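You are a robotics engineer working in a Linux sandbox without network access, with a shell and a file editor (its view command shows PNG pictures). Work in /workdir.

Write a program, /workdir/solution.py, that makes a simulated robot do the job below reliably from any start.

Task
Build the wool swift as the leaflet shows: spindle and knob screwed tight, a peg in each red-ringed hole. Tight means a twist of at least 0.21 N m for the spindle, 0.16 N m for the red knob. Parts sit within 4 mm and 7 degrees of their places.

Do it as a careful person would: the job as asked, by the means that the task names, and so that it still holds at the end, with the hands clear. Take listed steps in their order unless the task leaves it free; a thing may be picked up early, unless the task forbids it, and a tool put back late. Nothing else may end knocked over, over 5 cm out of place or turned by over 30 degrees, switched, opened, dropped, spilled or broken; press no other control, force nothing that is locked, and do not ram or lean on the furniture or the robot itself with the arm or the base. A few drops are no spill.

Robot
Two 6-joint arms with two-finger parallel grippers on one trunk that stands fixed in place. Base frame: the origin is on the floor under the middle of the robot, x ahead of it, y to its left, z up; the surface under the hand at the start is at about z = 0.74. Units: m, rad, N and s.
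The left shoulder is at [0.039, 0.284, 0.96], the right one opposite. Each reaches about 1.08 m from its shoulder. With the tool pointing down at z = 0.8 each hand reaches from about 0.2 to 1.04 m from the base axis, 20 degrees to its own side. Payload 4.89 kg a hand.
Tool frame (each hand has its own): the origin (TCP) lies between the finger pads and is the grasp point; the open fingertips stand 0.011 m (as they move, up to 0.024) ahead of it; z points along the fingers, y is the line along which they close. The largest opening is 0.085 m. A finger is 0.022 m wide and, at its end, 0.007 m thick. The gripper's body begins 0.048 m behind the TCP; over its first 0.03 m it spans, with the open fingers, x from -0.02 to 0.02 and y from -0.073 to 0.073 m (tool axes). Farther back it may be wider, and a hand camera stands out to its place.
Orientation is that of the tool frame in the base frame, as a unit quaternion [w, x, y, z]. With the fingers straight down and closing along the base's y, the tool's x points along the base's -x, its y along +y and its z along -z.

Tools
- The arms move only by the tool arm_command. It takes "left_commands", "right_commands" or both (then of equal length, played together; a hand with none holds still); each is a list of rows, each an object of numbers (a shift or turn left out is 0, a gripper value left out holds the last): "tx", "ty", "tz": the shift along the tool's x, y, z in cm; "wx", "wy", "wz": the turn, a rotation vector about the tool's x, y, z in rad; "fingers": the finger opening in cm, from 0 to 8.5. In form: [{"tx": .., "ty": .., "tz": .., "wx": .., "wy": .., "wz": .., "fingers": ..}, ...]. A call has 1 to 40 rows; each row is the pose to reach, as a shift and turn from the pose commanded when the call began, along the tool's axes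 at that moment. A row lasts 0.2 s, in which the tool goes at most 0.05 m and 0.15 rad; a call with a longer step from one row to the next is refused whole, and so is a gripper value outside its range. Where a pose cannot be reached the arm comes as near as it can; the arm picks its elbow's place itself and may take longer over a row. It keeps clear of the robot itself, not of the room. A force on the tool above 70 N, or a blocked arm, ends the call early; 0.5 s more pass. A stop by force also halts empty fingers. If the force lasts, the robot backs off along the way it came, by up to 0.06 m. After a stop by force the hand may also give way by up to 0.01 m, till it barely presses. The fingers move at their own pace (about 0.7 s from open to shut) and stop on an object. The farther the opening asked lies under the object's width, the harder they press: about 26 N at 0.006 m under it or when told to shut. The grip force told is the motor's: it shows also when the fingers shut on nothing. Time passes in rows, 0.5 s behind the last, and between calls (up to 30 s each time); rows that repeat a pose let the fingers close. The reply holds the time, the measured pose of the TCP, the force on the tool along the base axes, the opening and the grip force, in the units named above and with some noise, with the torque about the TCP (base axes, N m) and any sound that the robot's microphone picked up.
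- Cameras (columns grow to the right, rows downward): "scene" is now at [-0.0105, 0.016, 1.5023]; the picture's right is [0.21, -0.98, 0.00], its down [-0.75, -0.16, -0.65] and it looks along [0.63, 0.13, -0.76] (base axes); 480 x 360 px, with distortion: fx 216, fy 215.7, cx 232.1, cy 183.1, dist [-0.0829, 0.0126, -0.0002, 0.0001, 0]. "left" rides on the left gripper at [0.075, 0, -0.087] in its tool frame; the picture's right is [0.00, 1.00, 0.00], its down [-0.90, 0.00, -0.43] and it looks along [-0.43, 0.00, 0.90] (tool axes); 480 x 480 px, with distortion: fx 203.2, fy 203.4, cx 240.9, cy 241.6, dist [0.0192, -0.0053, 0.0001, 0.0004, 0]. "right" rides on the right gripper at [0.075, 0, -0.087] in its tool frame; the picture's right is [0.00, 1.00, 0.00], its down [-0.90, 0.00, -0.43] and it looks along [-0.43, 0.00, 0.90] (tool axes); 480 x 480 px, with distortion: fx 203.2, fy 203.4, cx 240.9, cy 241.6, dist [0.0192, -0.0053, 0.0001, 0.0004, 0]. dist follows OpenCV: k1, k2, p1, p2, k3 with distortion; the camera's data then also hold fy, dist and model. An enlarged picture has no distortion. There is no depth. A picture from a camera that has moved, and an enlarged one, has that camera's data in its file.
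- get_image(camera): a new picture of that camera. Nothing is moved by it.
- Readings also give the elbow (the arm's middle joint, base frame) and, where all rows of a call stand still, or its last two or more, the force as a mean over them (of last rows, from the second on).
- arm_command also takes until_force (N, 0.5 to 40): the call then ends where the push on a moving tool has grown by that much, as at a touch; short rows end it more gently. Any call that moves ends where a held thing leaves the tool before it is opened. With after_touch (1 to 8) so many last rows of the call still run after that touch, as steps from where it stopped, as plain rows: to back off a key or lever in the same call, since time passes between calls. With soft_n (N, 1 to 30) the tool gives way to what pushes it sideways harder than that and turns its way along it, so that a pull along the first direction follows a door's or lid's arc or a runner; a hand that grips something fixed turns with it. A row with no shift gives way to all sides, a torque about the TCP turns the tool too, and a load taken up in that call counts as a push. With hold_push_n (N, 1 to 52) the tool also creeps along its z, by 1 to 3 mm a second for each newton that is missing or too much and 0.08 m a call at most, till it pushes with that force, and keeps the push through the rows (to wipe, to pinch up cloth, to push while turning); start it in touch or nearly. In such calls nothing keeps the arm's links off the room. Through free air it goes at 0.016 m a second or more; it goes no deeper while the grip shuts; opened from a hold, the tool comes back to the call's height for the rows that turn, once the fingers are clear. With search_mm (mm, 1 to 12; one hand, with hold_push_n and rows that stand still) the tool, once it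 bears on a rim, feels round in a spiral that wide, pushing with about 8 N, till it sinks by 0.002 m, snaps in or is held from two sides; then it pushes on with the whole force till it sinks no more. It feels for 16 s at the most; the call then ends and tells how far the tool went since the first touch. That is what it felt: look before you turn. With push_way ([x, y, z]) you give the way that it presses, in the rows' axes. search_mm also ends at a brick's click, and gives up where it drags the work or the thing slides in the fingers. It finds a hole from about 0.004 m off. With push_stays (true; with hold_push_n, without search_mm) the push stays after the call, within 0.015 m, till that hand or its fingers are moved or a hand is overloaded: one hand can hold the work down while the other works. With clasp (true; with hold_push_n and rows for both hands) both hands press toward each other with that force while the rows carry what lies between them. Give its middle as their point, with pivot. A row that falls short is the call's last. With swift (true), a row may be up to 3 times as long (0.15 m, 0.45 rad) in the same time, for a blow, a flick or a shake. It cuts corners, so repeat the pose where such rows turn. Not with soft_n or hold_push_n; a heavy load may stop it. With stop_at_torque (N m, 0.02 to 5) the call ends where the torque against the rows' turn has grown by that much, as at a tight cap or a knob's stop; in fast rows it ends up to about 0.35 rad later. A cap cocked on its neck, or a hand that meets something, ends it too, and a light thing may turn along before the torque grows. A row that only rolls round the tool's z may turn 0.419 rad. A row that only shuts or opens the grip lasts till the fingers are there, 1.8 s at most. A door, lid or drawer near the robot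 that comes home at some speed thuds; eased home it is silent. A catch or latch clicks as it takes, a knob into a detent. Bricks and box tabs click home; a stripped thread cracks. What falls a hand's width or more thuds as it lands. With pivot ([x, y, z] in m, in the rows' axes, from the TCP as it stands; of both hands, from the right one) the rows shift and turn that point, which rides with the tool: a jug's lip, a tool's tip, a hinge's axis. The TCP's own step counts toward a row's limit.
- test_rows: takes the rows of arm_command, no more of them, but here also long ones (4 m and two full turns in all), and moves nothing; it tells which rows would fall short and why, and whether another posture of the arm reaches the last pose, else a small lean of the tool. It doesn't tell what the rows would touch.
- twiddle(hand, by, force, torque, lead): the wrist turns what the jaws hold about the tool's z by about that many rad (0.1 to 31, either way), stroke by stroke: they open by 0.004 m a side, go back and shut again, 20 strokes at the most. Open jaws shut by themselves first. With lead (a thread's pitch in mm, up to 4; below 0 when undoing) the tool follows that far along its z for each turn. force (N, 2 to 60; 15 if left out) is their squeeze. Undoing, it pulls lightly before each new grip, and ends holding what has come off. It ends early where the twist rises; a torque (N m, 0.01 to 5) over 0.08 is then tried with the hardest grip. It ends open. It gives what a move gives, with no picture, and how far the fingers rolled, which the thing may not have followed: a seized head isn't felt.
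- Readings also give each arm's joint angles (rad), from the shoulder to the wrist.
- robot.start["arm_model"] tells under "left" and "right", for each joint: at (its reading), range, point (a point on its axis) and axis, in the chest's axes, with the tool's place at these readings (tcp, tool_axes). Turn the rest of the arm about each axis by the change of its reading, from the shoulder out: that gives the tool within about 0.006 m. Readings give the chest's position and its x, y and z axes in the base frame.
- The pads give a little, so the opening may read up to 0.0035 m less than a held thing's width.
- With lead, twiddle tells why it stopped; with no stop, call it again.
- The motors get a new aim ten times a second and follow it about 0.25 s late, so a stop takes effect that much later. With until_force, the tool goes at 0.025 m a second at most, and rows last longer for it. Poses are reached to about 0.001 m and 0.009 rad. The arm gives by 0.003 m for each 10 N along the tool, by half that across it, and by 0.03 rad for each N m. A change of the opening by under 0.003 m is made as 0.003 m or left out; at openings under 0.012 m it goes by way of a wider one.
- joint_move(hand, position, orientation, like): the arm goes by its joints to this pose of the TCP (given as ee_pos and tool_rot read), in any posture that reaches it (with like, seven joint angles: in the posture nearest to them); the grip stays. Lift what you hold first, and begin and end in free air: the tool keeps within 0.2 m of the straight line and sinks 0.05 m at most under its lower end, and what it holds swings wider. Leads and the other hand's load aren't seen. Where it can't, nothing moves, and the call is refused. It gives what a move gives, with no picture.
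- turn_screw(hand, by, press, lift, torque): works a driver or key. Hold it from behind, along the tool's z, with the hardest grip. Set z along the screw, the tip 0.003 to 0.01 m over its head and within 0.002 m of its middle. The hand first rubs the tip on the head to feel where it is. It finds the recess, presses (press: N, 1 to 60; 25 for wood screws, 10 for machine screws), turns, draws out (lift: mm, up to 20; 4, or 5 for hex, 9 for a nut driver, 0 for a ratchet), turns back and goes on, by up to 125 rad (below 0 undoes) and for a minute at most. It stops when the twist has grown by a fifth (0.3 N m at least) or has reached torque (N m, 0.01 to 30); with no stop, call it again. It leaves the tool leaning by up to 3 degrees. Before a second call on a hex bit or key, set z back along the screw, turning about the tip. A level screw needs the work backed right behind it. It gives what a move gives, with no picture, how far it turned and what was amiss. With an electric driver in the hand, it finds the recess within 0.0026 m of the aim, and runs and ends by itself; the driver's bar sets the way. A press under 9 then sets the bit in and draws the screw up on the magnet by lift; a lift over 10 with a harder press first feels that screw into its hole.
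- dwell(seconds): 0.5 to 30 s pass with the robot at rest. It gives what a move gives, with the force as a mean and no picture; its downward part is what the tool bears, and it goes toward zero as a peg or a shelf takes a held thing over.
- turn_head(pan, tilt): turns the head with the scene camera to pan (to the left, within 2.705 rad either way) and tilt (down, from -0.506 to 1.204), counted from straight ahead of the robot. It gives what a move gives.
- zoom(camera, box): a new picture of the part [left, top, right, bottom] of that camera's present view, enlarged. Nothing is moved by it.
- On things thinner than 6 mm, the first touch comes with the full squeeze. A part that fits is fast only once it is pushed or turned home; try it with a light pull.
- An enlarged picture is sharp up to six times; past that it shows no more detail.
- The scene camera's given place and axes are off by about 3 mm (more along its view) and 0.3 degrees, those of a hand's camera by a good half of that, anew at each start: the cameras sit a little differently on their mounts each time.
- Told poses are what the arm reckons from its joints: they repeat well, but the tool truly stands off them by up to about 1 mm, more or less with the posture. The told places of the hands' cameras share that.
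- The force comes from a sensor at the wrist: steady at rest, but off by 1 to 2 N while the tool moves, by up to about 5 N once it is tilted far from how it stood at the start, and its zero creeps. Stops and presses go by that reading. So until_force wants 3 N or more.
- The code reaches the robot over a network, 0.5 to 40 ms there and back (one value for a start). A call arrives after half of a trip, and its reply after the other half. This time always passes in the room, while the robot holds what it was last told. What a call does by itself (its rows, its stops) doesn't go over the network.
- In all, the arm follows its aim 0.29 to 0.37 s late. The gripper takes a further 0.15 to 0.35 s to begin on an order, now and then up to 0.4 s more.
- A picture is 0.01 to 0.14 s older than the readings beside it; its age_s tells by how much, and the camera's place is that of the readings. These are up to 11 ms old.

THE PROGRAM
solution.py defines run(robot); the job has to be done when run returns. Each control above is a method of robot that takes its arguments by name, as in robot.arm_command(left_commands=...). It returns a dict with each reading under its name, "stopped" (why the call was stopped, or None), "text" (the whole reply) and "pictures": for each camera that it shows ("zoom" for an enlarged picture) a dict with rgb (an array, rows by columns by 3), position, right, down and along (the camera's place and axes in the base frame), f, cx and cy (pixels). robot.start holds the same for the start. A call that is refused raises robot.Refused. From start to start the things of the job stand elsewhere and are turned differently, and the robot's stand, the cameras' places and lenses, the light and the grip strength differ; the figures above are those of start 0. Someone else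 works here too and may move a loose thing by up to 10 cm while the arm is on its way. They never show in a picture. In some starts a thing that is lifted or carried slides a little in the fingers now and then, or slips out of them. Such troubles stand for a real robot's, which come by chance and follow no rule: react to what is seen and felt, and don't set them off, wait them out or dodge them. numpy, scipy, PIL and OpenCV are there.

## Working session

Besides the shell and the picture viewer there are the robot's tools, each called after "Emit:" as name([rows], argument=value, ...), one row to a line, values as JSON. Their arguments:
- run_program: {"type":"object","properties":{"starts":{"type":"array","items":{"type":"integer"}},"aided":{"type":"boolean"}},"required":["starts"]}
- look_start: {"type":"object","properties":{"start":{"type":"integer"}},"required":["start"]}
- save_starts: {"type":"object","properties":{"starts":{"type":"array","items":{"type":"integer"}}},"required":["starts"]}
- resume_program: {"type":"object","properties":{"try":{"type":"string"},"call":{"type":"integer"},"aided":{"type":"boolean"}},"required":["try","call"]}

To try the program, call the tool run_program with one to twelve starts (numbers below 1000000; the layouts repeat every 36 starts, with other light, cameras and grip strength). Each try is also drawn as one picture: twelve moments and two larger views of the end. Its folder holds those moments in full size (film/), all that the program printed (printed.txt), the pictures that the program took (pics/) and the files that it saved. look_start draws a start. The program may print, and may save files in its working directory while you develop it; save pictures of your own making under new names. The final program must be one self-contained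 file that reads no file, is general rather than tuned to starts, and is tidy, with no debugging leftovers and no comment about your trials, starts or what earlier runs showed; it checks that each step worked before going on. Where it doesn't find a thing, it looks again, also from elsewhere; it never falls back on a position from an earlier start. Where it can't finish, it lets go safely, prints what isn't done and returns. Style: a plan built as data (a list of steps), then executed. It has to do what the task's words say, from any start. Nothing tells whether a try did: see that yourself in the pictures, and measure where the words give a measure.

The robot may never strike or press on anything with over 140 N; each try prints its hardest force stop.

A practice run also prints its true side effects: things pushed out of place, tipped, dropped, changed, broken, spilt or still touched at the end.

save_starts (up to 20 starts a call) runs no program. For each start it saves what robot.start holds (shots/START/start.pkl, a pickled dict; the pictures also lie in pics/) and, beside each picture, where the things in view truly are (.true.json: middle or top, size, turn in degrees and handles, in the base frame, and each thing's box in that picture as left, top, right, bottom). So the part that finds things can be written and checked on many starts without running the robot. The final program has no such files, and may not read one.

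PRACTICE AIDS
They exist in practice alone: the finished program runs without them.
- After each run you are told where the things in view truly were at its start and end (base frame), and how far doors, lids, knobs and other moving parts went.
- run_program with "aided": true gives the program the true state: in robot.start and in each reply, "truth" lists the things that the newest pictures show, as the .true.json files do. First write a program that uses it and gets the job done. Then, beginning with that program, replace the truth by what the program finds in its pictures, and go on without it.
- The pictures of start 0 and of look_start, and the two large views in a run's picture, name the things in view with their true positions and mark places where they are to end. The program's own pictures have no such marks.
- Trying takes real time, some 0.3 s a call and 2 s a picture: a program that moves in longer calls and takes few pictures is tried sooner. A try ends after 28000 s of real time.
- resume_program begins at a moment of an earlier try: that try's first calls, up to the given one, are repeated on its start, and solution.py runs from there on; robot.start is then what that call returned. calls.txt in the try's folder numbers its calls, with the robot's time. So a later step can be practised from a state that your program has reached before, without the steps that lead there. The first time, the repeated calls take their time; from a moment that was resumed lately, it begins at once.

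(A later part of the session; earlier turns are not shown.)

```bash
cd /workdir && cat src/e_arm.py src/f_bench.py
```

```text
# ---------------------------------------------------------------- one arm

DOWN = spin(Y * np.pi)
MOST_LEAN = 58 * DEG
ROW_KEYS = ("tx", "ty", "tz", "wx", "wy", "wz")


def pointing(place, yaw=0.0, lean=(0, 0, 0)):
    """A tool pose: fingers down, turned by yaw about the vertical, then leant by a rotation vector."""
    return frame(place, lean) @ spin(Z * yaw) @ DOWN


@dataclass
class Posture:
    """The arm's joints from the wrist to the elbow, its heading, its wrist's roll and the reach to spare."""
    joints: np.ndarray
    heading: float
    roll: float
    spare: float


class Arm:
    """Moves one hand, and takes pictures with its camera."""

    def __init__(self, link, side):
        self.link, self.side = link, side
        model = link.state["arm_model"][side]
        points = np.array(model["point"]) + link.state["chest position"]
        across = np.array(model["axis"][1])
        self.base = points[0]
        self.offset = (points[5] - self.base) @ across
        self.upper, self.fore = (np.linalg.norm(np.cross(points[b] - points[a], across)) for a, b in ((1, 3), (3, 4)))
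        self.wrist = np.linalg.norm(points[6, :2] - points[5, :2])
        self.length = points[5, 2] - self.pose[2, 3]
        self.roll_limit = model["range"][6][1] - 0.08
        self.outward = np.sign(self.base[1])
        first = link.state["pictures"][side]
        self.lens = np.array([first["f"], first["cx"], first["cy"], *first["rgb"].shape[1::-1]], float)
        self.mount = inverse(self.pose) @ Picture(first, None, []).told
        self.correction = self.held = self.grasp = None
        self.width = self.open_to = self.rest_moment = 0.0
        self.aim, self.aim_checks = self.pose, 1

    def reading(self, name):
        return self.link.state[f"{self.side}_{name}"]

    @property
    def pose(self):
        w, x, y, z = self.reading("tool_rot")
        return frame(self.reading("ee_pos"), Rotation.from_quat([x, y, z, w]).as_rotvec())

    @property
    def opening(self):
        return float(self.reading("grip_width"))

    def posture(self, pose):
        """The elbow-up posture that reaches a tool pose, or None."""
        fingers = pose[:3, 2]
        last = pose[:3, 3] - self.length * fingers
        span = np.linalg.norm((last - self.base)[:2])
        if span < 0.3:
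            return None
        heading = bearing(last - self.base) - np.arcsin(self.offset / span)
        ahead = np.array([np.cos(heading), np.sin(heading), 0])
        across = np.cross(Z, ahead)
        link = unit(np.cross(fingers, across))
        middle = last - self.wrist * link
        first = middle - self.offset * across
        reach = np.linalg.norm(first - self.base)
        spare = self.upper + self.fore - reach
        roll = float(np.arctan2(np.cross(pose[:3, 0], -link) @ fingers, -link @ pose[:3, 0]))
        if spare < 2 * MM or reach < 0.2 or abs(roll) > self.roll_limit or abs(fingers @ across) > 0.9:
            return None
        lift = np.arccos((self.upper ** 2 + reach ** 2 - self.fore ** 2) / (2 * self.upper * reach))
        elbow = self.base + self.upper * carry(spin(-across * lift), (first - self.base) / reach)
        return Posture(np.array([last, middle, first, elbow]), heading, roll, spare)

    def strain(self, pose):
        """How awkward a tool pose is; infinite under the other arm, or if it or the place above is out of reach."""
        lean = angle_between(pose[:3, 2], -Z)
        posture = lean < MOST_LEAN and self.posture(raised(pose, 0.05)) and self.posture(pose)
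        if not posture:
            return np.inf
        from_other = ((posture.joints[:3] - self.base * (1, -1, 1)) @ unit(X + self.outward * Y)).min()
        return (lean / (30 * DEG) + crowding(posture.spare, 2 * MM, 0.06) + crowding(from_other, 0.15, 0.22)
                + 0.1 * abs(posture.roll) - posture.spare + 0.7)

    def within_reach(self, pose):
        """The pose, drawn toward the arm's base as far as is needed to reach it."""
        inward = unit((self.base - pose[:3, 3]) * (1, 1, 0))
        return next((drawn for step in range(15) if self.posture(drawn := frame(inward * step * 0.01) @ pose)), pose)

    def overhead(self, place):
        """The tool pose that points down at a place, or as near as it reaches, with the wrist not rolled."""
        pose = self.within_reach(pointing(place, bearing(place - self.base)))
        posture = self.posture(pose)
        if posture is None:
            raise Trouble(f"the {self.side} arm does not reach far enough")
        return pose @ spin(Z * posture.roll)

    def between(self, start, end, shares):
        """Poses on the straight way, with the wrist rolling the way round that its joint allows."""
        def parts(pose):
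            lean = swing(-Z, pose[:3, 2])
            yaw = bearing(-(spin(-lean) @ pose)[:3, 0])
            posture = self.posture(pose)
            near = posture.heading + posture.roll if posture else bearing(pose[:3, 3] - self.base)
            return np.r_[pose[:3, 3], lean, near + wrapped(yaw - near)]
        first, second = parts(start), parts(end)
        if callable(shares):
            change = second - first
            shares = shares(np.linalg.norm(change[:3]), np.linalg.norm(change[3:6]) + abs(change[6]))
        mixes = [first + share * (second - first) for share in shares]
        return [pointing(mix[:3], mix[6], mix[3:6]) for mix in mixes]

    def leg(self, start, end, step):
        def shares(distance, angle):
            count = int(np.ceil(max(distance / step, angle / 0.13, 1)))
            return np.arange(1, count + 1) / count
        return self.between(start, end, shares)

    def play(self, poses, fingers=None, **options):
        """Sends poses as rows, in as many calls as they need. Tells why the arm was stopped, if it was."""
        while poses:
            rows = []
            for pose in poses[:40]:
                change = inverse(self.aim) @ pose
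                turn = turn_of(change)
                if np.linalg.norm(turn) > 2.9:
                    break
                rows.append(dict(zip(ROW_KEYS, np.r_[change[:3, 3] * 100, turn].tolist())))
                if fingers is not None:
                    rows[-1]["fingers"] = 100 * min(fingers, 85 * MM)
            stopped = self.link.call("arm_command", **{f"{self.side}_commands": rows}, **options)["stopped"]
            if stopped:
                self.lose_aim()
                return stopped
            self.aim, poses = poses[len(rows) - 1], poses[len(rows):]
        return None

    def lose_aim(self):
        self.aim, self.aim_checks = self.pose, 1

    def check_aim(self):
        """Rows count from the commanded pose, which is not told. In free air the measured one scatters round it."""
        error = inverse(self.aim) @ self.pose
        if np.linalg.norm(error[:3, 3]) > 1.5 * MM or np.linalg.norm(turn_of(error)) > 0.015:
            return self.lose_aim()
        self.aim_checks = min(self.aim_checks + 1, 5)
        self.aim = self.aim @ frame(error[:3, 3] / self.aim_checks, turn_of(error) / self.aim_checks)

    def move(self, *waypoints, fingers=None, step=0.04):
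        """Goes through the waypoints in free air. Short last rows make the arm end where it was sent."""
        end = waypoints[-1]
        before = waypoints[-2] if len(waypoints) > 1 else self.aim
        back = before[:3, 3] - end[:3, 3]
        back = unit(back) if np.linalg.norm(back) > 6 * MM else Z
        poses = []
        for start, goal in itertools.pairwise([self.aim, *waypoints[:-1], frame(back * 6 * MM) @ end]):
            poses += self.leg(start, goal, step)
        stopped = self.play(poses + [frame(back * 3 * MM) @ end, end, end], fingers)
        if stopped:
            raise Trouble(f"the {self.side} arm was stopped on its way: {stopped}")
        self.check_aim()
        if gap(self.pose, end) > 0.02:
            raise Trouble(f"the {self.side} arm fell short of its goal")

    def settle(self, goal):
        """Goes to a goal nearby as exactly as the arm can."""
        for _ in range(3):
            self.move(goal)
            error = inverse(goal) @ self.pose
            if np.linalg.norm(error[:2, 3]) < 0.4 * MM and np.linalg.norm(turn_of(error)) < 0.005:
                break

    def feel(self, *waypoints, force=4.0, step=2.5 * MM):
        """Goes slowly through the waypoints until something is touched. Tells whether it was."""
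        poses = []
        for start, goal in itertools.pairwise([self.aim, *waypoints]):
            poses += self.leg(start, goal, step)
        return bool(self.play(poses, until_force=force))

    def shut_on(self, width, name):
        self.width, self.open_to = width, self.opening
        self.play([self.aim], fingers=0)
        if abs(self.opening - width) > 3.5 * MM:
            raise Trouble(f"the fingers did not shut on the {name} as they should")

    def release(self):
        if self.opening < self.open_to - 2 * MM:
            self.play([self.aim], fingers=self.open_to)
        self.held, self.open_to = None, 0.0

    @property
    def is_loaded(self):
        return self.opening > max(self.width - 8 * MM, 3 * MM)

    def check_load(self):
        if not self.is_loaded:
            raise Trouble(f"the {self.held.name} slipped out of the fingers")
        self.held.pose = self.load

    def moment(self, centre):
        """The torque that the hand feels about the vertical through a point."""
        return float((self.reading("torque") + np.cross(self.pose[:3, 3] - centre, self.reading("contact_force")))[2])

    def solids(self):
        return [solid.moved(self.pose) for solid in hand_solids(self.opening)]

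    @property
    def load(self):
        """The pose of the held part."""
        return self.pose @ self.grasp

    def zoom(self, box):
        data = self.link.call("zoom", camera=self.side, box=[float(edge) for edge in box])["pictures"]["zoom"]
        return Picture(data, self.correction, self.solids())

    def picture_of(self, points):
        """An enlarged picture of the square part of the view that holds these points."""
        local = carry(inverse(self.pose @ self.mount), points)
        size = self.lens[3:]
        pixels = np.clip(self.lens[0] * local[:, :2] / np.maximum(local[:, 2:], 0.02) + self.lens[1:3], 0, size)
        low, high = pixels.min(0), pixels.max(0)
        half = np.clip((high - low).max() / 2, size.min() / 12, size.min() / 2 - 8)
        middle = np.clip((low + high) / 2, half, size - half)
        return self.zoom([*(middle - half), *(middle + half)])


class Link:
    """The robot's controls, with the newest readings."""

    def __init__(self, robot):
        self.robot = robot
        self.state = dict(robot.start)

    def call(self, control, **arguments):
        try:
            reply = getattr(self.robot, control)(**arguments)
        except self.robot.Refused as refusal:
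            raise Trouble(f"{control} was refused: {refusal}") from refusal
        self.state.update(reply)
        return reply


# ---------------------------------------------------------------- what stands where

@dataclass(eq=False)
class Part:
    name: str
    kind: Kind
    pose: np.ndarray = None
    built: bool = False
    lost_at: np.ndarray = None

    def solids(self):
        return [solid.moved(self.pose) for solid in self.kind.shape.solids]

    def skin(self):
        return carry(self.pose, self.kind.shape.skin)

    def lose(self, last_pose):
        self.pose, self.lost_at = None, last_pose


ON_TABLE = {"parts board": BOARD, "lower foot": FOOT_BELOW, "upper foot": FOOT_ABOVE, "dark arm": ARM_BELOW,
            "pale arm": ARM_ABOVE, "leaflet": LEAFLET, "spindle": SPINDLE}
# The board's kit, with the place of each part's origin on the board in mm.
ON_BOARD = {"spacer": (SPACER, (32, -45, 23)), "bearing ring": (BEARING, (-30, -75, 16.5)),
            "collar": (COLLAR, (32, -125, 16.5)), "knob": (KNOB, (35, 20, 24.5)),
            "peg 1": (PEG, (30, 80, 12)), "peg 2": (PEG, (-30, 80, 12)),
            "peg 3": (PEG, (30, 135, 12)), "peg 4": (PEG, (-30, 135, 12))}
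TABLE_TOP = Solid(frame((0.8, 0.2, TABLE - 0.1)), np.array([0.6, 1.2, 0.1]))
SIGHTED = 0.35


def nearest_alike(part, pose):
    """Of the poses that look the same, the one turned least from the part's last."""
    if part.kind.period_at(pose) != np.pi:
        return pose
    return max(pose, pose @ spin(Z * np.pi), key=lambda each: each[:3, 0] @ part.pose[:3, 0])


class Bench:
    """The things on the table as last seen, and the room between them."""

    def __init__(self):
        self.parts = {name: Part(name, kind) for name, kind in ON_TABLE.items()}
        self.parts.update({name: Part(name, kind) for name, (kind, _) in ON_BOARD.items()})
        self.edges = None

    def __getitem__(self, name):
        return self.parts[name]

    def solids(self, *but):
        return [solid for part in self.parts.values() if part.pose is not None and part not in but
                for solid in part.solids()]

    def skin(self, *but):
        return np.vstack([part.skin() for part in self.parts.values() if part.pose is not None and part not in but])

    def inland(self, points):
        """The least distance of the points from the table's edges."""
        front, right, left = self.edges
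        return float(min(points[..., 0].min() - front, points[..., 1].min() - right, left - points[..., 1].max()))

    def top_near(self, pose, *but):
        """The height of the highest thing within a hand's width of a place."""
        points = np.vstack([self.skin(*but), np.r_[pose[:2, 3], TABLE]])
        return float(points[np.linalg.norm(points[:, :2] - pose[:2, 3], axis=-1) < 0.045, 2].max())

    def may_rest(self, part, pose):
        """Whether a thing can be there: on the table, not inside another one, and the leaflet facing the robot."""
        if self.inland(pose[:3, 3]) < 0 or (part.kind is LEAFLET and (pose[0, 3] < 0.7 or pose[0, 0] < 0.85)):
            return False
        placed, riding = Part(part.name, part.kind, pose), self.riding_on(part)
        others = [other for other in self.parts.values() if other.pose is not None and other not in riding]
        solids = self.solids(*riding)
        covered = np.mean(np.any([solid.distance(carry(pose, part.kind.spots)) < 1.5 * MM for solid in solids], 0))
        depths = [clearance(placed.skin(), solids)] + [clearance(other.skin(), placed.solids()) for other in others]
        return covered < 0.3 and min(depths) > -5 * MM

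    def riding_on(self, part):
        """A part and all that goes with it when it is moved."""
        if part.kind is BOARD and part.pose is not None:
            kit = [self[name] for name in ON_BOARD if self[name].pose is not None and not self[name].built]
            return [part] + [each for each in kit if clearance(each.skin(), part.solids()) < 2 * MM]
        return [other for other in self.parts.values() if other.built] if part.built else [part]

    def shift(self, part, moved):
        """Notes that a part has moved. When the swift's arms spin, its feet stay."""
        spins = part.built and part.kind in (ARM_BELOW, ARM_ABOVE)
        axis = self["spindle"].pose[:3, 3] if spins else None
        for other in self.riding_on(part):
            stays = spins and other.kind not in (ARM_BELOW, ARM_ABOVE, PEG)
            other.pose = (frame(carry(moved, axis) - axis) if stays else moved) @ other.pose

    def settled(self, part, pose):
        """The pose in which a thing rests on what is under it: on the lowest plane that lies above all of that."""
        own = carry(pose, part.kind.shape.skin)
        ground = frame((*own.mean(0)[:2], own[:, 2].min()), Z * lengthwise(pose))
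        half = np.abs(carry(inverse(ground), own)).max(0)[:2]
        under = carry(inverse(ground), self.skin(part))
        corners = [(*(half * signs), TABLE - ground[2, 3]) for signs in itertools.product((1, -1), repeat=2)]
        under = np.vstack([under[(np.abs(under[:, :2]) < half - MM).all(-1)], corners])
        plane = linprog((1, 0, 0), -np.c_[np.ones(len(under)), under[:, :2]], -under[:, 2], bounds=(None, None)).x
        return ground @ frame(Z * plane[0], swing(Z, unit(np.r_[-plane[1:], 1]))) @ inverse(ground) @ pose

    def grounded(self, part, pose, eye):
        """The pose, shifted along the line of sight until the thing just touches what is behind it."""
        solids, sight = self.solids(part) + [TABLE_TOP], unit(pose[:3, 3] - eye)
        shifted = [frame(sight * depth * MM) @ pose for depth in range(12, -13, -1)]
        return next((each for each in shifted if clearance(carry(each, part.kind.shape.skin), solids) > -MM), pose)

    def sightings_in_holes(self, pictures, part):
        """(merit, pose) pairs for a peg that has dropped into the mouth of a free hole, upright or leaning."""
        board, bars = self["parts board"], (self["dark arm"], self["pale arm"])
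        holes = [board.pose @ frame(np.array(place) * MM) for kind, place in ON_BOARD.values() if kind is PEG]
        holes += [bar.pose @ frame(np.array([x, 0, 9]) * MM) for bar in bars for x in (RED_RING, -RED_RING)]
        leans = [np.eye(4)] + [spin(axis * 25 * DEG) @ frame(Z * 10 * MM) for axis in level_directions(45)]
        others, twists = self.solids(part), twists_of(np.eye(4), (2, 2, 0), (9, 9, 0))
        for hole in holes:
            if clearance(carry(hole, PEG.spots[2:]), others) > 0:
                poses, mouth = [hole @ lean for lean in leans], hole[:3, 3]
                fits = [match(pictures, [(PEG.shape, pose)], others, mouth, twists, HEIGHT_PLAY) for pose in poses]
                found, pose = max(zip(fits, poses), key=lambda pair: pair[0].support)
                if found.support > MATCHED:
                    yield found.support, found.motion @ pose

    def sightings(self, pictures, part, rest, lift):
        """(merit, pose) pairs for a part that rests so on the table or, with a lift, on other things."""
        rest = raised(rest, TABLE + lift)
        view, is_lost = TopView(pictures, level_of(part.kind, rest)), part.lost_at is not None
        if is_lost and not lift:
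            view.blank(self.skin(*self.riding_on(part)))
        guesses = view.candidates(part.kind, rest)
        if lift:
            pairs = ((guess, self.settled(part, guess)) for guess in itertools.islice(guesses, 40))
            guesses = (pose for guess, pose in pairs if abs(pose[2, 3] - guess[2, 3]) < 14 * MM
                       and np.linalg.norm(turn_of(pose @ inverse(guess))) < 24 * DEG)
        guesses = (pose for pose in guesses if self.may_rest(part, pose))
        return [refit(pictures, part.kind, pose, 12 if lift else 6)
                for pose in itertools.islice(guesses, 8 if is_lost and not lift else 4)]

    def spot(self, pictures, part, lifts=(0,), near=None):
        """Poses at which the pictures may show a part, the most likely first."""
        found = [(merit, pose, 0.6 * bool(lift)) for lift, rest in itertools.product(lifts, part.kind.rests)
                 for merit, pose in self.sightings(pictures, part, rest, lift)]
        if part.kind is PEG:
            found += [(merit, pose, 0.6) for merit, pose in self.sightings_in_holes(pictures, part)]
        least = SIGHTED if near is None and part.kind is not LEAFLET else SIGHTED / 2
        ranked = [(merit / (1 + oddness + (0 if near is None else gap(pose, near) / 0.4)), pose)
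                  for merit, pose, oddness in found if merit > least]
        return [pose for _, pose in sorted(ranked, key=lambda each: -each[0])]

    def read_survey(self, pictures):
        """Notes the things that have not been seen yet. Tells the names of those still missing."""
        self.edges = self.edges or TopView(pictures, TABLE).table_edges()
        for name in ON_TABLE:
            part = self[name]
            if part.pose is None:
                part.pose = next(iter(self.spot(pictures, part)), None)
                if part.kind is BOARD and part.pose is not None:
                    self.stock_board(pictures)
        return [name for name in ON_TABLE if self[name].pose is None and name != "leaflet"]

    def review(self, pictures, but):
        """Notes the new place of each thing on the table that the pictures should show, but do not."""
        for part in (self[name] for name in ON_TABLE if name != "leaflet"):
            is_base = part.name == "lower foot"
            if part is but or part.pose is None or (part.built and not is_base):
                continue
            spots = carry(part.pose, part.kind.spots)
            in_view = np.any([picture.shows(spots) for picture in pictures], 0).mean() > 0.6
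            if in_view and refit(pictures, part.kind, part.pose, 6, self.solids(part))[0] < SIGHTED:
                near = [pose for pose in self.spot(pictures, part) if gap(pose, part.pose) < 0.15]
                if near:
                    self.shift(part, nearest_alike(part, near[0]) @ inverse(part.pose))

    def stock_board(self, pictures):
        """Expects the kit at its places on the board, whichever way round the board shows its colours."""
        def kit(board):
            return {name: board @ frame(np.array(place) * MM) for name, (_, place) in ON_BOARD.items()}
        board = self["parts board"]
        board.pose = max(board.pose, board.pose @ spin(Z * np.pi), key=lambda pose: sum(
            colour_share(pictures, self[name].kind, place) for name, place in kit(pose).items()))
        for name, pose in kit(board.pose).items():
            self[name].pose = pose

    def room(self, arm, pose, opening, solids):
        """The least distance from the arm at a tool pose to the solids and the table; negative if out of reach."""
        posture = arm.posture(pose)
        if posture is None:
            return -1.0
        solids = solids + [TABLE_TOP]
        least = clearance(carry(pose, hand_skin(round(opening / MM))), solids)
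        for (start, end), radius in zip(itertools.pairwise(posture.joints), (0.055, 0.06, 0.085)):
            least = min(least, clearance(np.linspace(start, end, 8), solids, radius + least) - radius)
        return least

    def squeeze(self, arm, tool, opening, solids):
        """How tight it is for the open hand to come down to a tool pose. The tips may end close above a top."""
        if self.room(arm, tool, opening, solids) < 0.5 * MM:
            return np.inf
        rooms = (self.room(arm, raised(tool, height * MM), opening, solids) for height in (9, 28, 50))
        return 2 * crowding(min(rooms), 2.5 * MM, 10 * MM)

    def choose_site(self, left, right):
        """A pose for the lower foot that leaves room for the whole swift, in reach of both hands."""
        lower, upper, pale = self["lower foot"], self["upper foot"], self["pale arm"]
        others = self.solids(lower, upper)
        tall = self.solids(*(self[name] for name in ON_TABLE if name != "leaflet"))
        foot = FOOT_BELOW.shape.skin[::7]
        cross = np.vstack([foot, carry(spin(Z * np.pi / 2), foot)])
        spokes = [toward(angle) for angle in (45, 135, 225, 315)]
        swift = np.array([spoke * length + Z * 0.02 for spoke in spokes for length in np.linspace(0.05, 0.2, 8)])

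        def judge(site):
            feet, arms = carry(site, cross), carry(site, swift)
            cost = crowding(self.inland(feet), 0.012, 0.035)
            cost += crowding(clearance(feet, others, 0.06), 0.018, 0.06)
            cost += crowding(clearance(carry(site, foot), upper.solids(), 0.05), 0.018, 0.05)
            cost += crowding(clearance(arms, tall, 0.12), 0.06, 0.12)
            cost += crowding(np.linalg.norm((arms - pale.pose[:3, 3])[:, :2], axis=-1).min(), 0.08, 0.14)
            reaches = [(left, site[:3, 3])] + [(right, carry(site, spoke * RED_RING * MM)) for spoke in spokes]
            for arm, place in reaches if np.isfinite(cost) else ():
                posture = arm.posture(pointing(place + Z * 0.2, bearing(place - arm.base)))
                cost += crowding(posture.spare if posture else -1, 0.01, 0.08)
            return cost, site

        xs, ys = spread(self.edges[0] + 0.12, 0.72, 0.02), spread(-0.15, 0.45, 0.02)
        places = itertools.product(xs, ys, range(0, 180, 15))
        options = [(np.hypot(x - 0.52, y - 0.12) / 0.12 + 0.1 * abs(np.cos(2 * yaw * DEG)),
                    frame((x, y, TABLE), Z * yaw * DEG) @ FOOT_BELOW.rests[0]) for x, y, yaw in places]
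        site = cheapest(options, judge)[1]
        if site is None:
            raise Trouble("there is no room on the table to build the swift")
        return site

    def free_places(self, part, near, rests):
        """(cost, pose) pairs for setting a part down on the table: the nearest places that have room round them."""
        def cost(pose):
            points = carry(pose, part.kind.shape.skin[::3])
            return (gap_across(pose, near) / 0.15 + crowding(self.inland(points), 0.03, 0.08)
                    + crowding(clearance(points, others, 0.07), 0.025, 0.07))

        others = self.solids(part)
        grid = itertools.product(spread(self.edges[0] + 0.07, 0.8, 0.05), spread(-0.25, 0.6, 0.05), rests)
        poses = [frame((x, y, TABLE), Z * yaw) @ rest
                 for x, y, rest in grid for yaw in spread(0, part.kind.period_at(rest), 30 * DEG)[:-1]]
        places = ((cost(pose), pose) for pose in sorted(poses, key=lambda pose: gap_across(pose, near)))
        return list(itertools.islice((place for place in places if np.isfinite(place[0])), 200))
```

```bash
cd /workdir && cat src/g_grips.py src/h_moves.py
```

```text
# ---------------------------------------------------------------- choosing grips

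TIP_GAP = 1.5 * MM
LEAD_OF_TIPS = 10 * MM
STROKE = 85 * DEG
FOOT_END = Hold(0, 45, 6)
ARM_SIDE = Hold(0, 36, 6)
TILTS = np.array([0, 12, -12, 24, -24, 36, -36, 46, -46, 53, -53]) * DEG


@dataclass
class Move:
    """One pick and place: the arm, its tool pose at the pick, the part's width there, the opening, and where to."""
    arm: Arm
    tool: np.ndarray
    width: float
    opening: float
    goal: np.ndarray
    is_last: bool = True


def tool_at(point, closing, tilt, hold, floor):
    """The tool pose that holds a point from above, tilted about the closing direction, with the tips above a floor."""
    fingers = carry(spin(closing * tilt), unit(closing * closing[2] - Z))
    sideways = np.cross(closing, fingers)
    spare = point[2] - floor - TIP_GAP - 11 * MM * abs(sideways[2])
    depth = min(hold.depth * MM, spare / -fingers[2])
    if depth < min(hold.depth * MM, 0):
        return None
    tool = frame(point + fingers * (depth - tip_reach(hold.width * MM)))
    tool[:3, :3] = np.stack([sideways, closing, fingers], -1)
    return tool


def grips(kind, pose, holds=None, floor=None, tilts=TILTS):
    """(hold, tool pose) pairs for a part at this pose. A bar is held beside its middle, which the camera then sees."""
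    floor = floor or max(carry(pose, kind.shape.skin)[:, 2].min(), TABLE)
    for hold in holds or kind.holds:
        if kind.is_round and abs(pose[2, 2]) > (0.99 if kind.has_tip else 0.9):
            closings = [] if hold.on_faces else level_directions()
        else:
            across = unit(np.cross(Z, pose[:3, 2])) if kind.is_round else pose[:3, 1]
            closings = [side * (pose[:3, 2] if hold.on_faces else across) for side in (1, -1)]
        for closing, tilt in itertools.product(closings, tilts):
            point = carry(pose, Z * hold.height * MM) + np.cross(closing, Z) * hold.aside * MM
            tool = tool_at(point, closing, tilt, hold, floor)
            if tool is not None:
                yield hold, tool


def shuts_freely(kind, pose, hold, tool):
    """Whether nothing but the pads meets the part when the fingers shut."""
    own = [solid.moved(pose) for solid in kind.shape.solids]
    return clearance(carry(tool, hand_skin(round(hold.width + 2))), own) > 0.3 * MM


def alike(kind, pose):
    """The poses in which a part fills the same place."""
    return [pose @ spin(Z * angle * DEG) for angle in range(0, 360, 15 if kind.is_round else 180)]


class Planner:
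    """Finds the arm and the grip that can take a part to a goal."""

    def __init__(self, bench, arms):
        self.bench, self.arms = bench, arms

    def best_goal(self, arm, part, tool_in_part, opening, goals):
        """The cost and the goal at which a grip is easiest to let go of."""
        others = self.bench.solids(part)
        tools = [(goal @ tool_in_part, goal) for goal in goals]
        options = [(arm.strain(tool), (tool, goal)) for tool, goal in tools]
        return cheapest(options, lambda option: (self.bench.squeeze(arm, option[0], opening, others), option[1]), 6)

    def direct(self, part, pose, goals):
        """The cost and the move that takes a part from a pose to a goal in one go."""
        others = self.bench.solids(part)

        def judge(option):
            arm, hold, tool, opening = option
            if not shuts_freely(part.kind, pose, hold, tool):
                return np.inf, None
            cost = self.bench.squeeze(arm, tool, opening, others)
            if np.isinf(cost):
                return cost, None
            further, goal = self.best_goal(arm, part, inverse(pose) @ tool, opening, goals)
            return cost + further, Move(arm, tool, hold.width * MM, opening, goal)

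        options = []
        for (hold, tool), arm in itertools.product(grips(part.kind, pose), self.arms):
            hides_tip = part.kind.has_tip and tool[:3, 0] @ pose[:3, 2] > 0.3
            lean = min(angle_between((goal @ inverse(pose) @ tool)[:3, 2], -Z) for goal in goals[:2])
            if lean < MOST_LEAN and not hides_tip:
                cost = hold.cost + arm.strain(tool) + 0.1 * angle_between(tool[:3, 0], arm.pose[:3, 0])
                for gape, extra in ((16, 0), (9, 0.8)):
                    options.append((cost + extra, (arm, hold, tool, (hold.width + gape) * MM)))
        return cheapest(options, judge, 14)

    def onto_table(self, part, near, rests, onward):
        """The move that sets a part down near a pose, where and how the onward cost from there is low.
        Leaning fingers may reach the table a little before the part does."""
        def judge(place):
            cost = onward(place)
            if np.isinf(cost):
                return cost, None
            goals = [raised(goal, LEAD_OF_TIPS) for goal in self.same_rest(part, place)]
            further, move = self.direct(part, part.pose, goals)
            return cost + further, move

        if self.direct(part, part.pose, [part.pose])[1] is None:
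            return None
        move = cheapest(self.bench.free_places(part, near, rests), judge, 6)[1]
        return move and replace(move, goal=raised(move.goal, -LEAD_OF_TIPS), is_last=False)

    @staticmethod
    def same_rest(part, place):
        """The goals that leave a part resting at this place. One that already lies so keeps its side up."""
        if part.kind.is_round and not is_upright(place) and not is_upright(part.pose):
            return [frame(place[:3, 3], Z * (bearing(place[:3, 2]) - bearing(part.pose[:3, 2])))
                    @ frame(-part.pose[:3, 3]) @ part.pose]
        return alike(part.kind, place)

    def plan(self, part, goals):
        """The next move that brings a part toward a goal, or None. A toppled ring or knob is first stood up."""
        kind, halfway = part.kind, frame((part.pose[:3, 3] + goals[0][:3, 3]) / 2)
        if kind.is_round and not kind.has_tip and part.pose[2, 2] < 0.7:
            return self.onto_table(part, halfway, [kind.rests[1 if is_upright(part.pose) else 0]], lambda place: 0.0)
        return (self.direct(part, part.pose, goals)[1]
                or self.onto_table(part, halfway, kind.rests, lambda place: self.direct(part, place, goals)[0]))

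    def release_at(self, arm, pose):
        """The cost and the goal for letting the held part go at a pose, or at one that fills the same place."""
        return self.best_goal(arm, arm.held, inverse(arm.grasp), arm.open_to, alike(arm.held.kind, pose))

    def aside(self, arm):
        """A free place on the table where the held part can be set down with the present grip."""
        places = self.bench.free_places(arm.held, arm.load, arm.held.kind.rests)
        goal = cheapest(places, functools.partial(self.release_at, arm), 6)[1]
        if goal is None:
            raise Trouble(f"there is no room to set the {arm.held.name} down")
        return goal

    def rolling(self, part):
        """The arm, its tool pose with the shut tips on a lying part, and the stroke that rolls the part clear."""
        others, across = self.bench.solids(part), unit(np.cross(Z, part.pose[:3, 2]))
        away = max(across, -across, key=lambda way: clearance(part.skin() + way * 0.015, others))
        wheel = max(part.kind.holds, key=lambda hold: hold.width)
        crest = carry(part.pose, Z * wheel.height * MM) + Z * (wheel.width / 2 * MM + tip_reach(0))
        options = []
        for arm, side, lead in itertools.product(self.arms, (1, -1), spread(-7, 6, 1.5) * MM):
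            tool = pointing(crest + away * lead, bearing(side * away))
            options.append((arm.strain(tool) + lead / MM, (arm, tool, away * 2 * (9 * MM - lead))))

        def judge(option):
            arm, tool, stroke = option
            poses = (tool, frame(stroke) @ tool, raised(tool, 0.03))
            return crowding(min(self.bench.room(arm, pose, 0, others) for pose in poses), MM, 2 * MM), option

        choice = cheapest(options, judge)[1] if part.kind.is_round and not is_upright(part.pose) else None
        if choice is None:
            raise Trouble(f"there is no room to take the {part.name}")
        return choice

    def steadying(self, arm, feet):
        """A tool pose on the end of a foot that leans away and leaves the room over the spindle to the other hand."""
        solids = self.bench.solids() + [drum(110, 120, 400).moved(feet[0].pose)]
        options = []
        for foot, side, flip, tilt in itertools.product(feet, (1, -1), (1, -1), (28, 38, 48)):
            outward = side * foot.pose[:3, 0]
            end = foot.pose[:3, 3] + outward * 0.105
            tool = tool_at(end, flip * np.cross(Z, outward), flip * tilt * DEG, FOOT_END, TABLE)
            options.append((arm.strain(tool) + 3 * (1 - outward[1] * arm.outward), tool))
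        tool = cheapest(options, lambda tool: (self.bench.squeeze(arm, tool, FOOT_END.opening, solids), tool))[1]
        if tool is None:
            raise Trouble("there is no room to hold the feet")
        return tool

    def turning(self, arm, part, hold, underside, tilts, others):
        """A tool pose on an upright part from which the hand can turn it clockwise by a stroke."""
        def judge(tool):
            if not shuts_freely(part.kind, part.pose, hold, tool):
                return np.inf, None
            return max(self.bench.squeeze(arm, pose, hold.opening, others) for pose in swept(tool)), tool

        def swept(tool):
            return [turned_about(tool, part.pose[:3, 3], -Z * angle) for angle in np.linspace(0, STROKE, 4)]

        away = unit(arm.base * (0, 1, 0))
        options = [(max(map(arm.strain, swept(tool))) + 2 * swept(tool)[1][:3, 2] @ away, tool)
                   for _, tool in grips(part.kind, part.pose, [hold], part.pose[2, 3] + underside * MM, tilts)]
        tool = cheapest(options, judge, 10)[1]
        if tool is None:
            raise Trouble(f"there is no room to turn the {part.name}")
        return tool

    def swinging(self, bar, angle):
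        """The arm and the tool pose on one of the swift's arms from which they can be turned by an angle."""
        solids, options = self.bench.solids(), []
        for arm, side, flip in itertools.product(self.arms, (1, -1), (1, -1)):
            tool = tool_at(carry(bar.pose, X * side * 0.088), flip * bar.pose[:3, 1], 0, ARM_SIDE, TABLE)
            options.append((arm.strain(tool) + arm.strain(turned_about(tool, bar.pose[:3, 3], Z * angle)), (arm, tool)))
        choice = cheapest(options, lambda pair: (self.bench.squeeze(*pair, ARM_SIDE.opening, solids), pair))[1]
        if choice is None:
            raise Trouble("there is no room to turn the arms")
        return choice


# ---------------------------------------------------------------- moving about and looking

# Rounds of views over the table: hand, x, y, yaw and outward lean in degrees.
SURVEYS = ((("left", 0.5, 0.5, 0, 0), ("left", 0.8, 0.5, 0, 10),
            ("right", 0.5, -0.15, 0, 0), ("right", 0.8, -0.15, 0, 10)),
           (("right", 0.62, -0.3, 90, 0), ("right", 0.8, -0.05, 0, 20), ("right", 0.5, 0.1, 0, 0),
            ("left", 0.75, 0.2, 0, 10), ("left", 0.62, 0.65, -90, 0)))
HIGH = 1.06
# How far above the table a lost part is looked for: it may lie on the board, on a bar or against the swift.
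LIFTS = np.array([0, 22, 45, 68, 89]) * MM


class Mover:
    """Takes the hands over the table without touching anything, and keeps track of the things on it."""

    def __init__(self, robot):
        self.link = Link(robot)
        self.left, self.right = self.arms = [Arm(self.link, side) for side in ("left", "right")]
        self.bench = Bench()
        self.holder = None

    def obstacles(self, arm, *but):
        other = self.right if arm is self.left else self.left
        return self.bench.solids(arm.held, *but) + other.solids() + [CAMERA_BODY.moved(other.pose)]

    def travel(self, arm, goal, fingers=None):
        """Rises, crosses and comes down to the goal, on the lowest way that is clear."""
        for other in self.arms:
            if other not in (arm, self.holder):
                self.park(other)
        self.cross(arm, goal, fingers)

    def park(self, arm):
        goal = pointing((0.4, 0.65 * arm.outward, HIGH))
        if gap(arm.pose, goal) > 0.02:
            self.cross(arm, goal)

    @staticmethod
    def ways(arm, start, goal):
        """(cost, waypoints) pairs, the lower the cheaper. A load may stay low for a share of the way."""
        for rise in (0, 0.025, 0.05, 0.08, 0.12, 0.17, 0.24):
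            height = max(start[2, 3], goal[2, 3]) + rise
            first, last = (arm.within_reach(raised(pose, height - pose[2, 3])) for pose in (start, goal))
            middle = arm.between(first, last, [0.5])[0]
            central = pointing((np.clip(middle[0, 3], 0.5, 0.6), *middle[1:3, 3]), bearing(-middle[:3, 0]))
            yield rise / 0.1, [first, last]
            yield rise / 0.1 + 1, [first, central, last]
            for share, lift in itertools.product((0.7, 0.5, 0.3), (0, 0.025)):
                knee, under = arm.between(first, last, [share])[0], height - start[2, 3] - lift
                if arm.held and under > 0.02 and gap(first, last) > 0.1:
                    yield (rise - share * under) / 0.1, [raised(first, -under), raised(knee, -under), knee, last]

    def cross(self, arm, goal, fingers=None):
        start, solids = arm.pose, self.obstacles(arm)
        opening = max(arm.opening, fingers or 0)

        def room(pose):
            least = self.bench.room(arm, pose, opening, solids)
            if arm.held:
                load = carry(pose @ arm.grasp, arm.held.kind.shape.skin[::2])
                least = min(least, clearance(load, solids + [TABLE_TOP]))
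            return least

        def judge(way):
            cost = 0.0
            for first, second in itertools.pairwise(way):
                for pose in arm.leg(first, second, 0.02):
                    cost = max(cost, 3 * crowding(room(pose), 4 * MM, 25 * MM))
                    if np.isinf(cost):
                        return cost, None
            ends = arm.leg(start, way[0], 0.02)[1:] + arm.leg(goal, way[-1], 0.02)[1:]
            return cost if all(room(pose) > 0 for pose in ends) else np.inf, way

        way = cheapest(self.ways(arm, start, goal), judge)[1]
        if way is None:
            raise Trouble(f"no clear way for the {arm.side} arm")
        arm.move(*way, goal, fingers=fingers)

    def overview(self, views):
        """Wide pictures from high above the table."""
        pictures = []
        for side, x, y, yaw, lean in views:
            arm = getattr(self, side)
            self.travel(arm, arm.within_reach(pointing((x, y, HIGH), yaw * DEG, -Y * lean * DEG)), fingers=85 * MM)
            pictures += [arm.zoom(box) for box in ((0, 25, 245, 270), (235, 25, 480, 270))]
        return pictures

    def searches(self, pose):
        """Sets of wide pictures: first from above a place, then of the whole table."""
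        x, y = np.clip(pose[:2, 3], (0.45, -0.4), (0.82, 0.8))
        side = "left" if y > 0.1 else "right"
        return map(self.overview, (((side, x, y, 0, 5), (side, x - 0.05, y, 90 * np.sign(0.1 - y), 0)), *SURVEYS))

    def whereabouts(self, part):
        """Sets a part's pose to one guess after another: where it was, then what the searches show."""
        if part.pose is not None:
            yield
        print(f"Looking for the {part.name}.")
        board = self.bench["parts board"]
        known, on_board, tried = part.pose, part in self.bench.riding_on(board), []
        last = part.lost_at if known is None else known
        for pictures in self.searches(last):
            board_was, part.pose = board.pose, known
            self.bench.review(pictures, part)
            if on_board and gap(board.pose, board_was) > 0:
                known = last = part.pose
                yield
            part.lose(last)
            fresh = (pose for pose in self.bench.spot(pictures, part, LIFTS, last)
                     if all(gap(pose, old) > 6 * MM or pose[:3, 2] @ old[:3, 2] < 0.9 for old in tried))
            for part.pose in itertools.islice(fresh, 3):
                tried.append(part.pose)
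                yield
        part.lose(last)

    def hover(self, pose):
        """Takes the nearer hand over a place, to look at it. Tells which."""
        arm = min(self.arms, key=lambda each: gap(each.pose, pose))
        self.travel(arm, arm.overhead(np.r_[pose[:2, 3], self.bench.top_near(pose) + 0.06]), fingers=85 * MM)
        return arm

    def find_swift(self):
        """Makes sure of where the feet stand."""
        feet = [self.bench[name] for name in ("lower foot", "upper foot") if self.bench[name].built]
        for pictures in self.searches(feet[0].pose):
            self.bench.review(pictures, None)
            arm, centre = self.hover(feet[0].pose), feet[0].pose[:3, 3]
            if self.track(self.close_up(arm, centre, 0.13), feet, centre):
                return
        raise Trouble("the feet were not found")

    def close_up(self, arm, focus, radius):
        """A picture of the surroundings of a point and of the near parts of what the hand holds."""
        points = focus + radius * level_directions(45)
        if arm.held:
            load = carry(arm.load, arm.held.kind.shape.skin)
            points = np.vstack([points, load[np.linalg.norm((load - focus)[:, :2], axis=-1) < radius] + Z * 8 * MM])
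        return arm.picture_of(points)

    def track(self, picture, parts, centre, spans=((8,),), cover=(), enough=MATCHED):
        """Fits resting parts that move as one to a picture, within one span of mm and degrees after another.
        Tells whether they were there."""
        first = parts[0]
        bodies, others = [(part.kind.shape, part.pose) for part in parts], [*self.bench.solids(*parts), *cover]
        searches = (np.vstack([flat_twists(first.kind, first.pose, *span), picture.doubt]) for span in spans)
        found = best_of(match([picture], bodies, others, centre, twists, HEIGHT_PLAY) for twists in searches)
        moved = raised(found.motion, centre[2] - carry(found.motion, centre)[2])
        is_there = found.support > enough and (first.built or looks_right(picture, first, found, others))
        if is_there:
            self.bench.shift(first, moved)
        return is_there

    def sees(self, arm, part, reach=8):
        """Looks at a resting part, and notes exactly where it is if it is there. One that was lost may lie askew."""
        kind, middle = part.kind, carry(part.pose, part.kind.spots).mean(0)
        picture = self.close_up(arm, middle, min(kind.radius, 0.09) + 2 * reach * MM)
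        enough = 0.7 if kind.is_round and not kind.has_tip else MATCHED
        follow = functools.partial(self.track, picture, [part], part.pose[:3, 3], ((reach,), (2 * reach,)))
        if part.lost_at is None or arm.correction is None:
            return follow(enough=enough)
        if follow(enough=WELL_MATCHED):
            return True
        others, twists = self.bench.solids(part), loose_twists(kind, part.pose, 10)
        found = match([picture], [(kind.shape, part.pose)], others, middle, twists, HEIGHT_PLAY)
        is_there = found.support > enough and looks_right(picture, part, found, others)
        if is_there:
            part.pose = self.bench.grounded(part, found.motion @ part.pose, picture.eye)
        return is_there

    def check_grasp(self, arm, picture):
        """Notes how the held part sits in the fingers, as it may have slid. A peg may also hang askew by its head."""
        arm.check_load()
        part, tool = arm.held, arm.pose
        searches = [twists_of(tool, (2, 2, 0), (0, 1.5, 0)), twists_of(tool, (8, 3, 8), (0, 12, 0))]
        if part.kind is PEG:
            searches.insert(1, np.vstack([twists_of(np.eye(4), (0, 0, 16)), twists_of(tool, (3, 1, 0), (6, 12, 0))]))
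        pads, play = carry(tool, Z * 15 * MM), twists_of(tool, (0, 0, 0.3), (0.3, 0, 0.3))
        found = best_of(match([picture], [(part.kind.shape, arm.load)], self.bench.solids(part), pads, twists, play)
                        for twists in searches)
        if found.support < 0.45:
            raise Trouble(f"the {part.name} is not seen in the fingers")
        arm.grasp = inverse(tool) @ found.motion @ arm.load
        part.pose = arm.load
```

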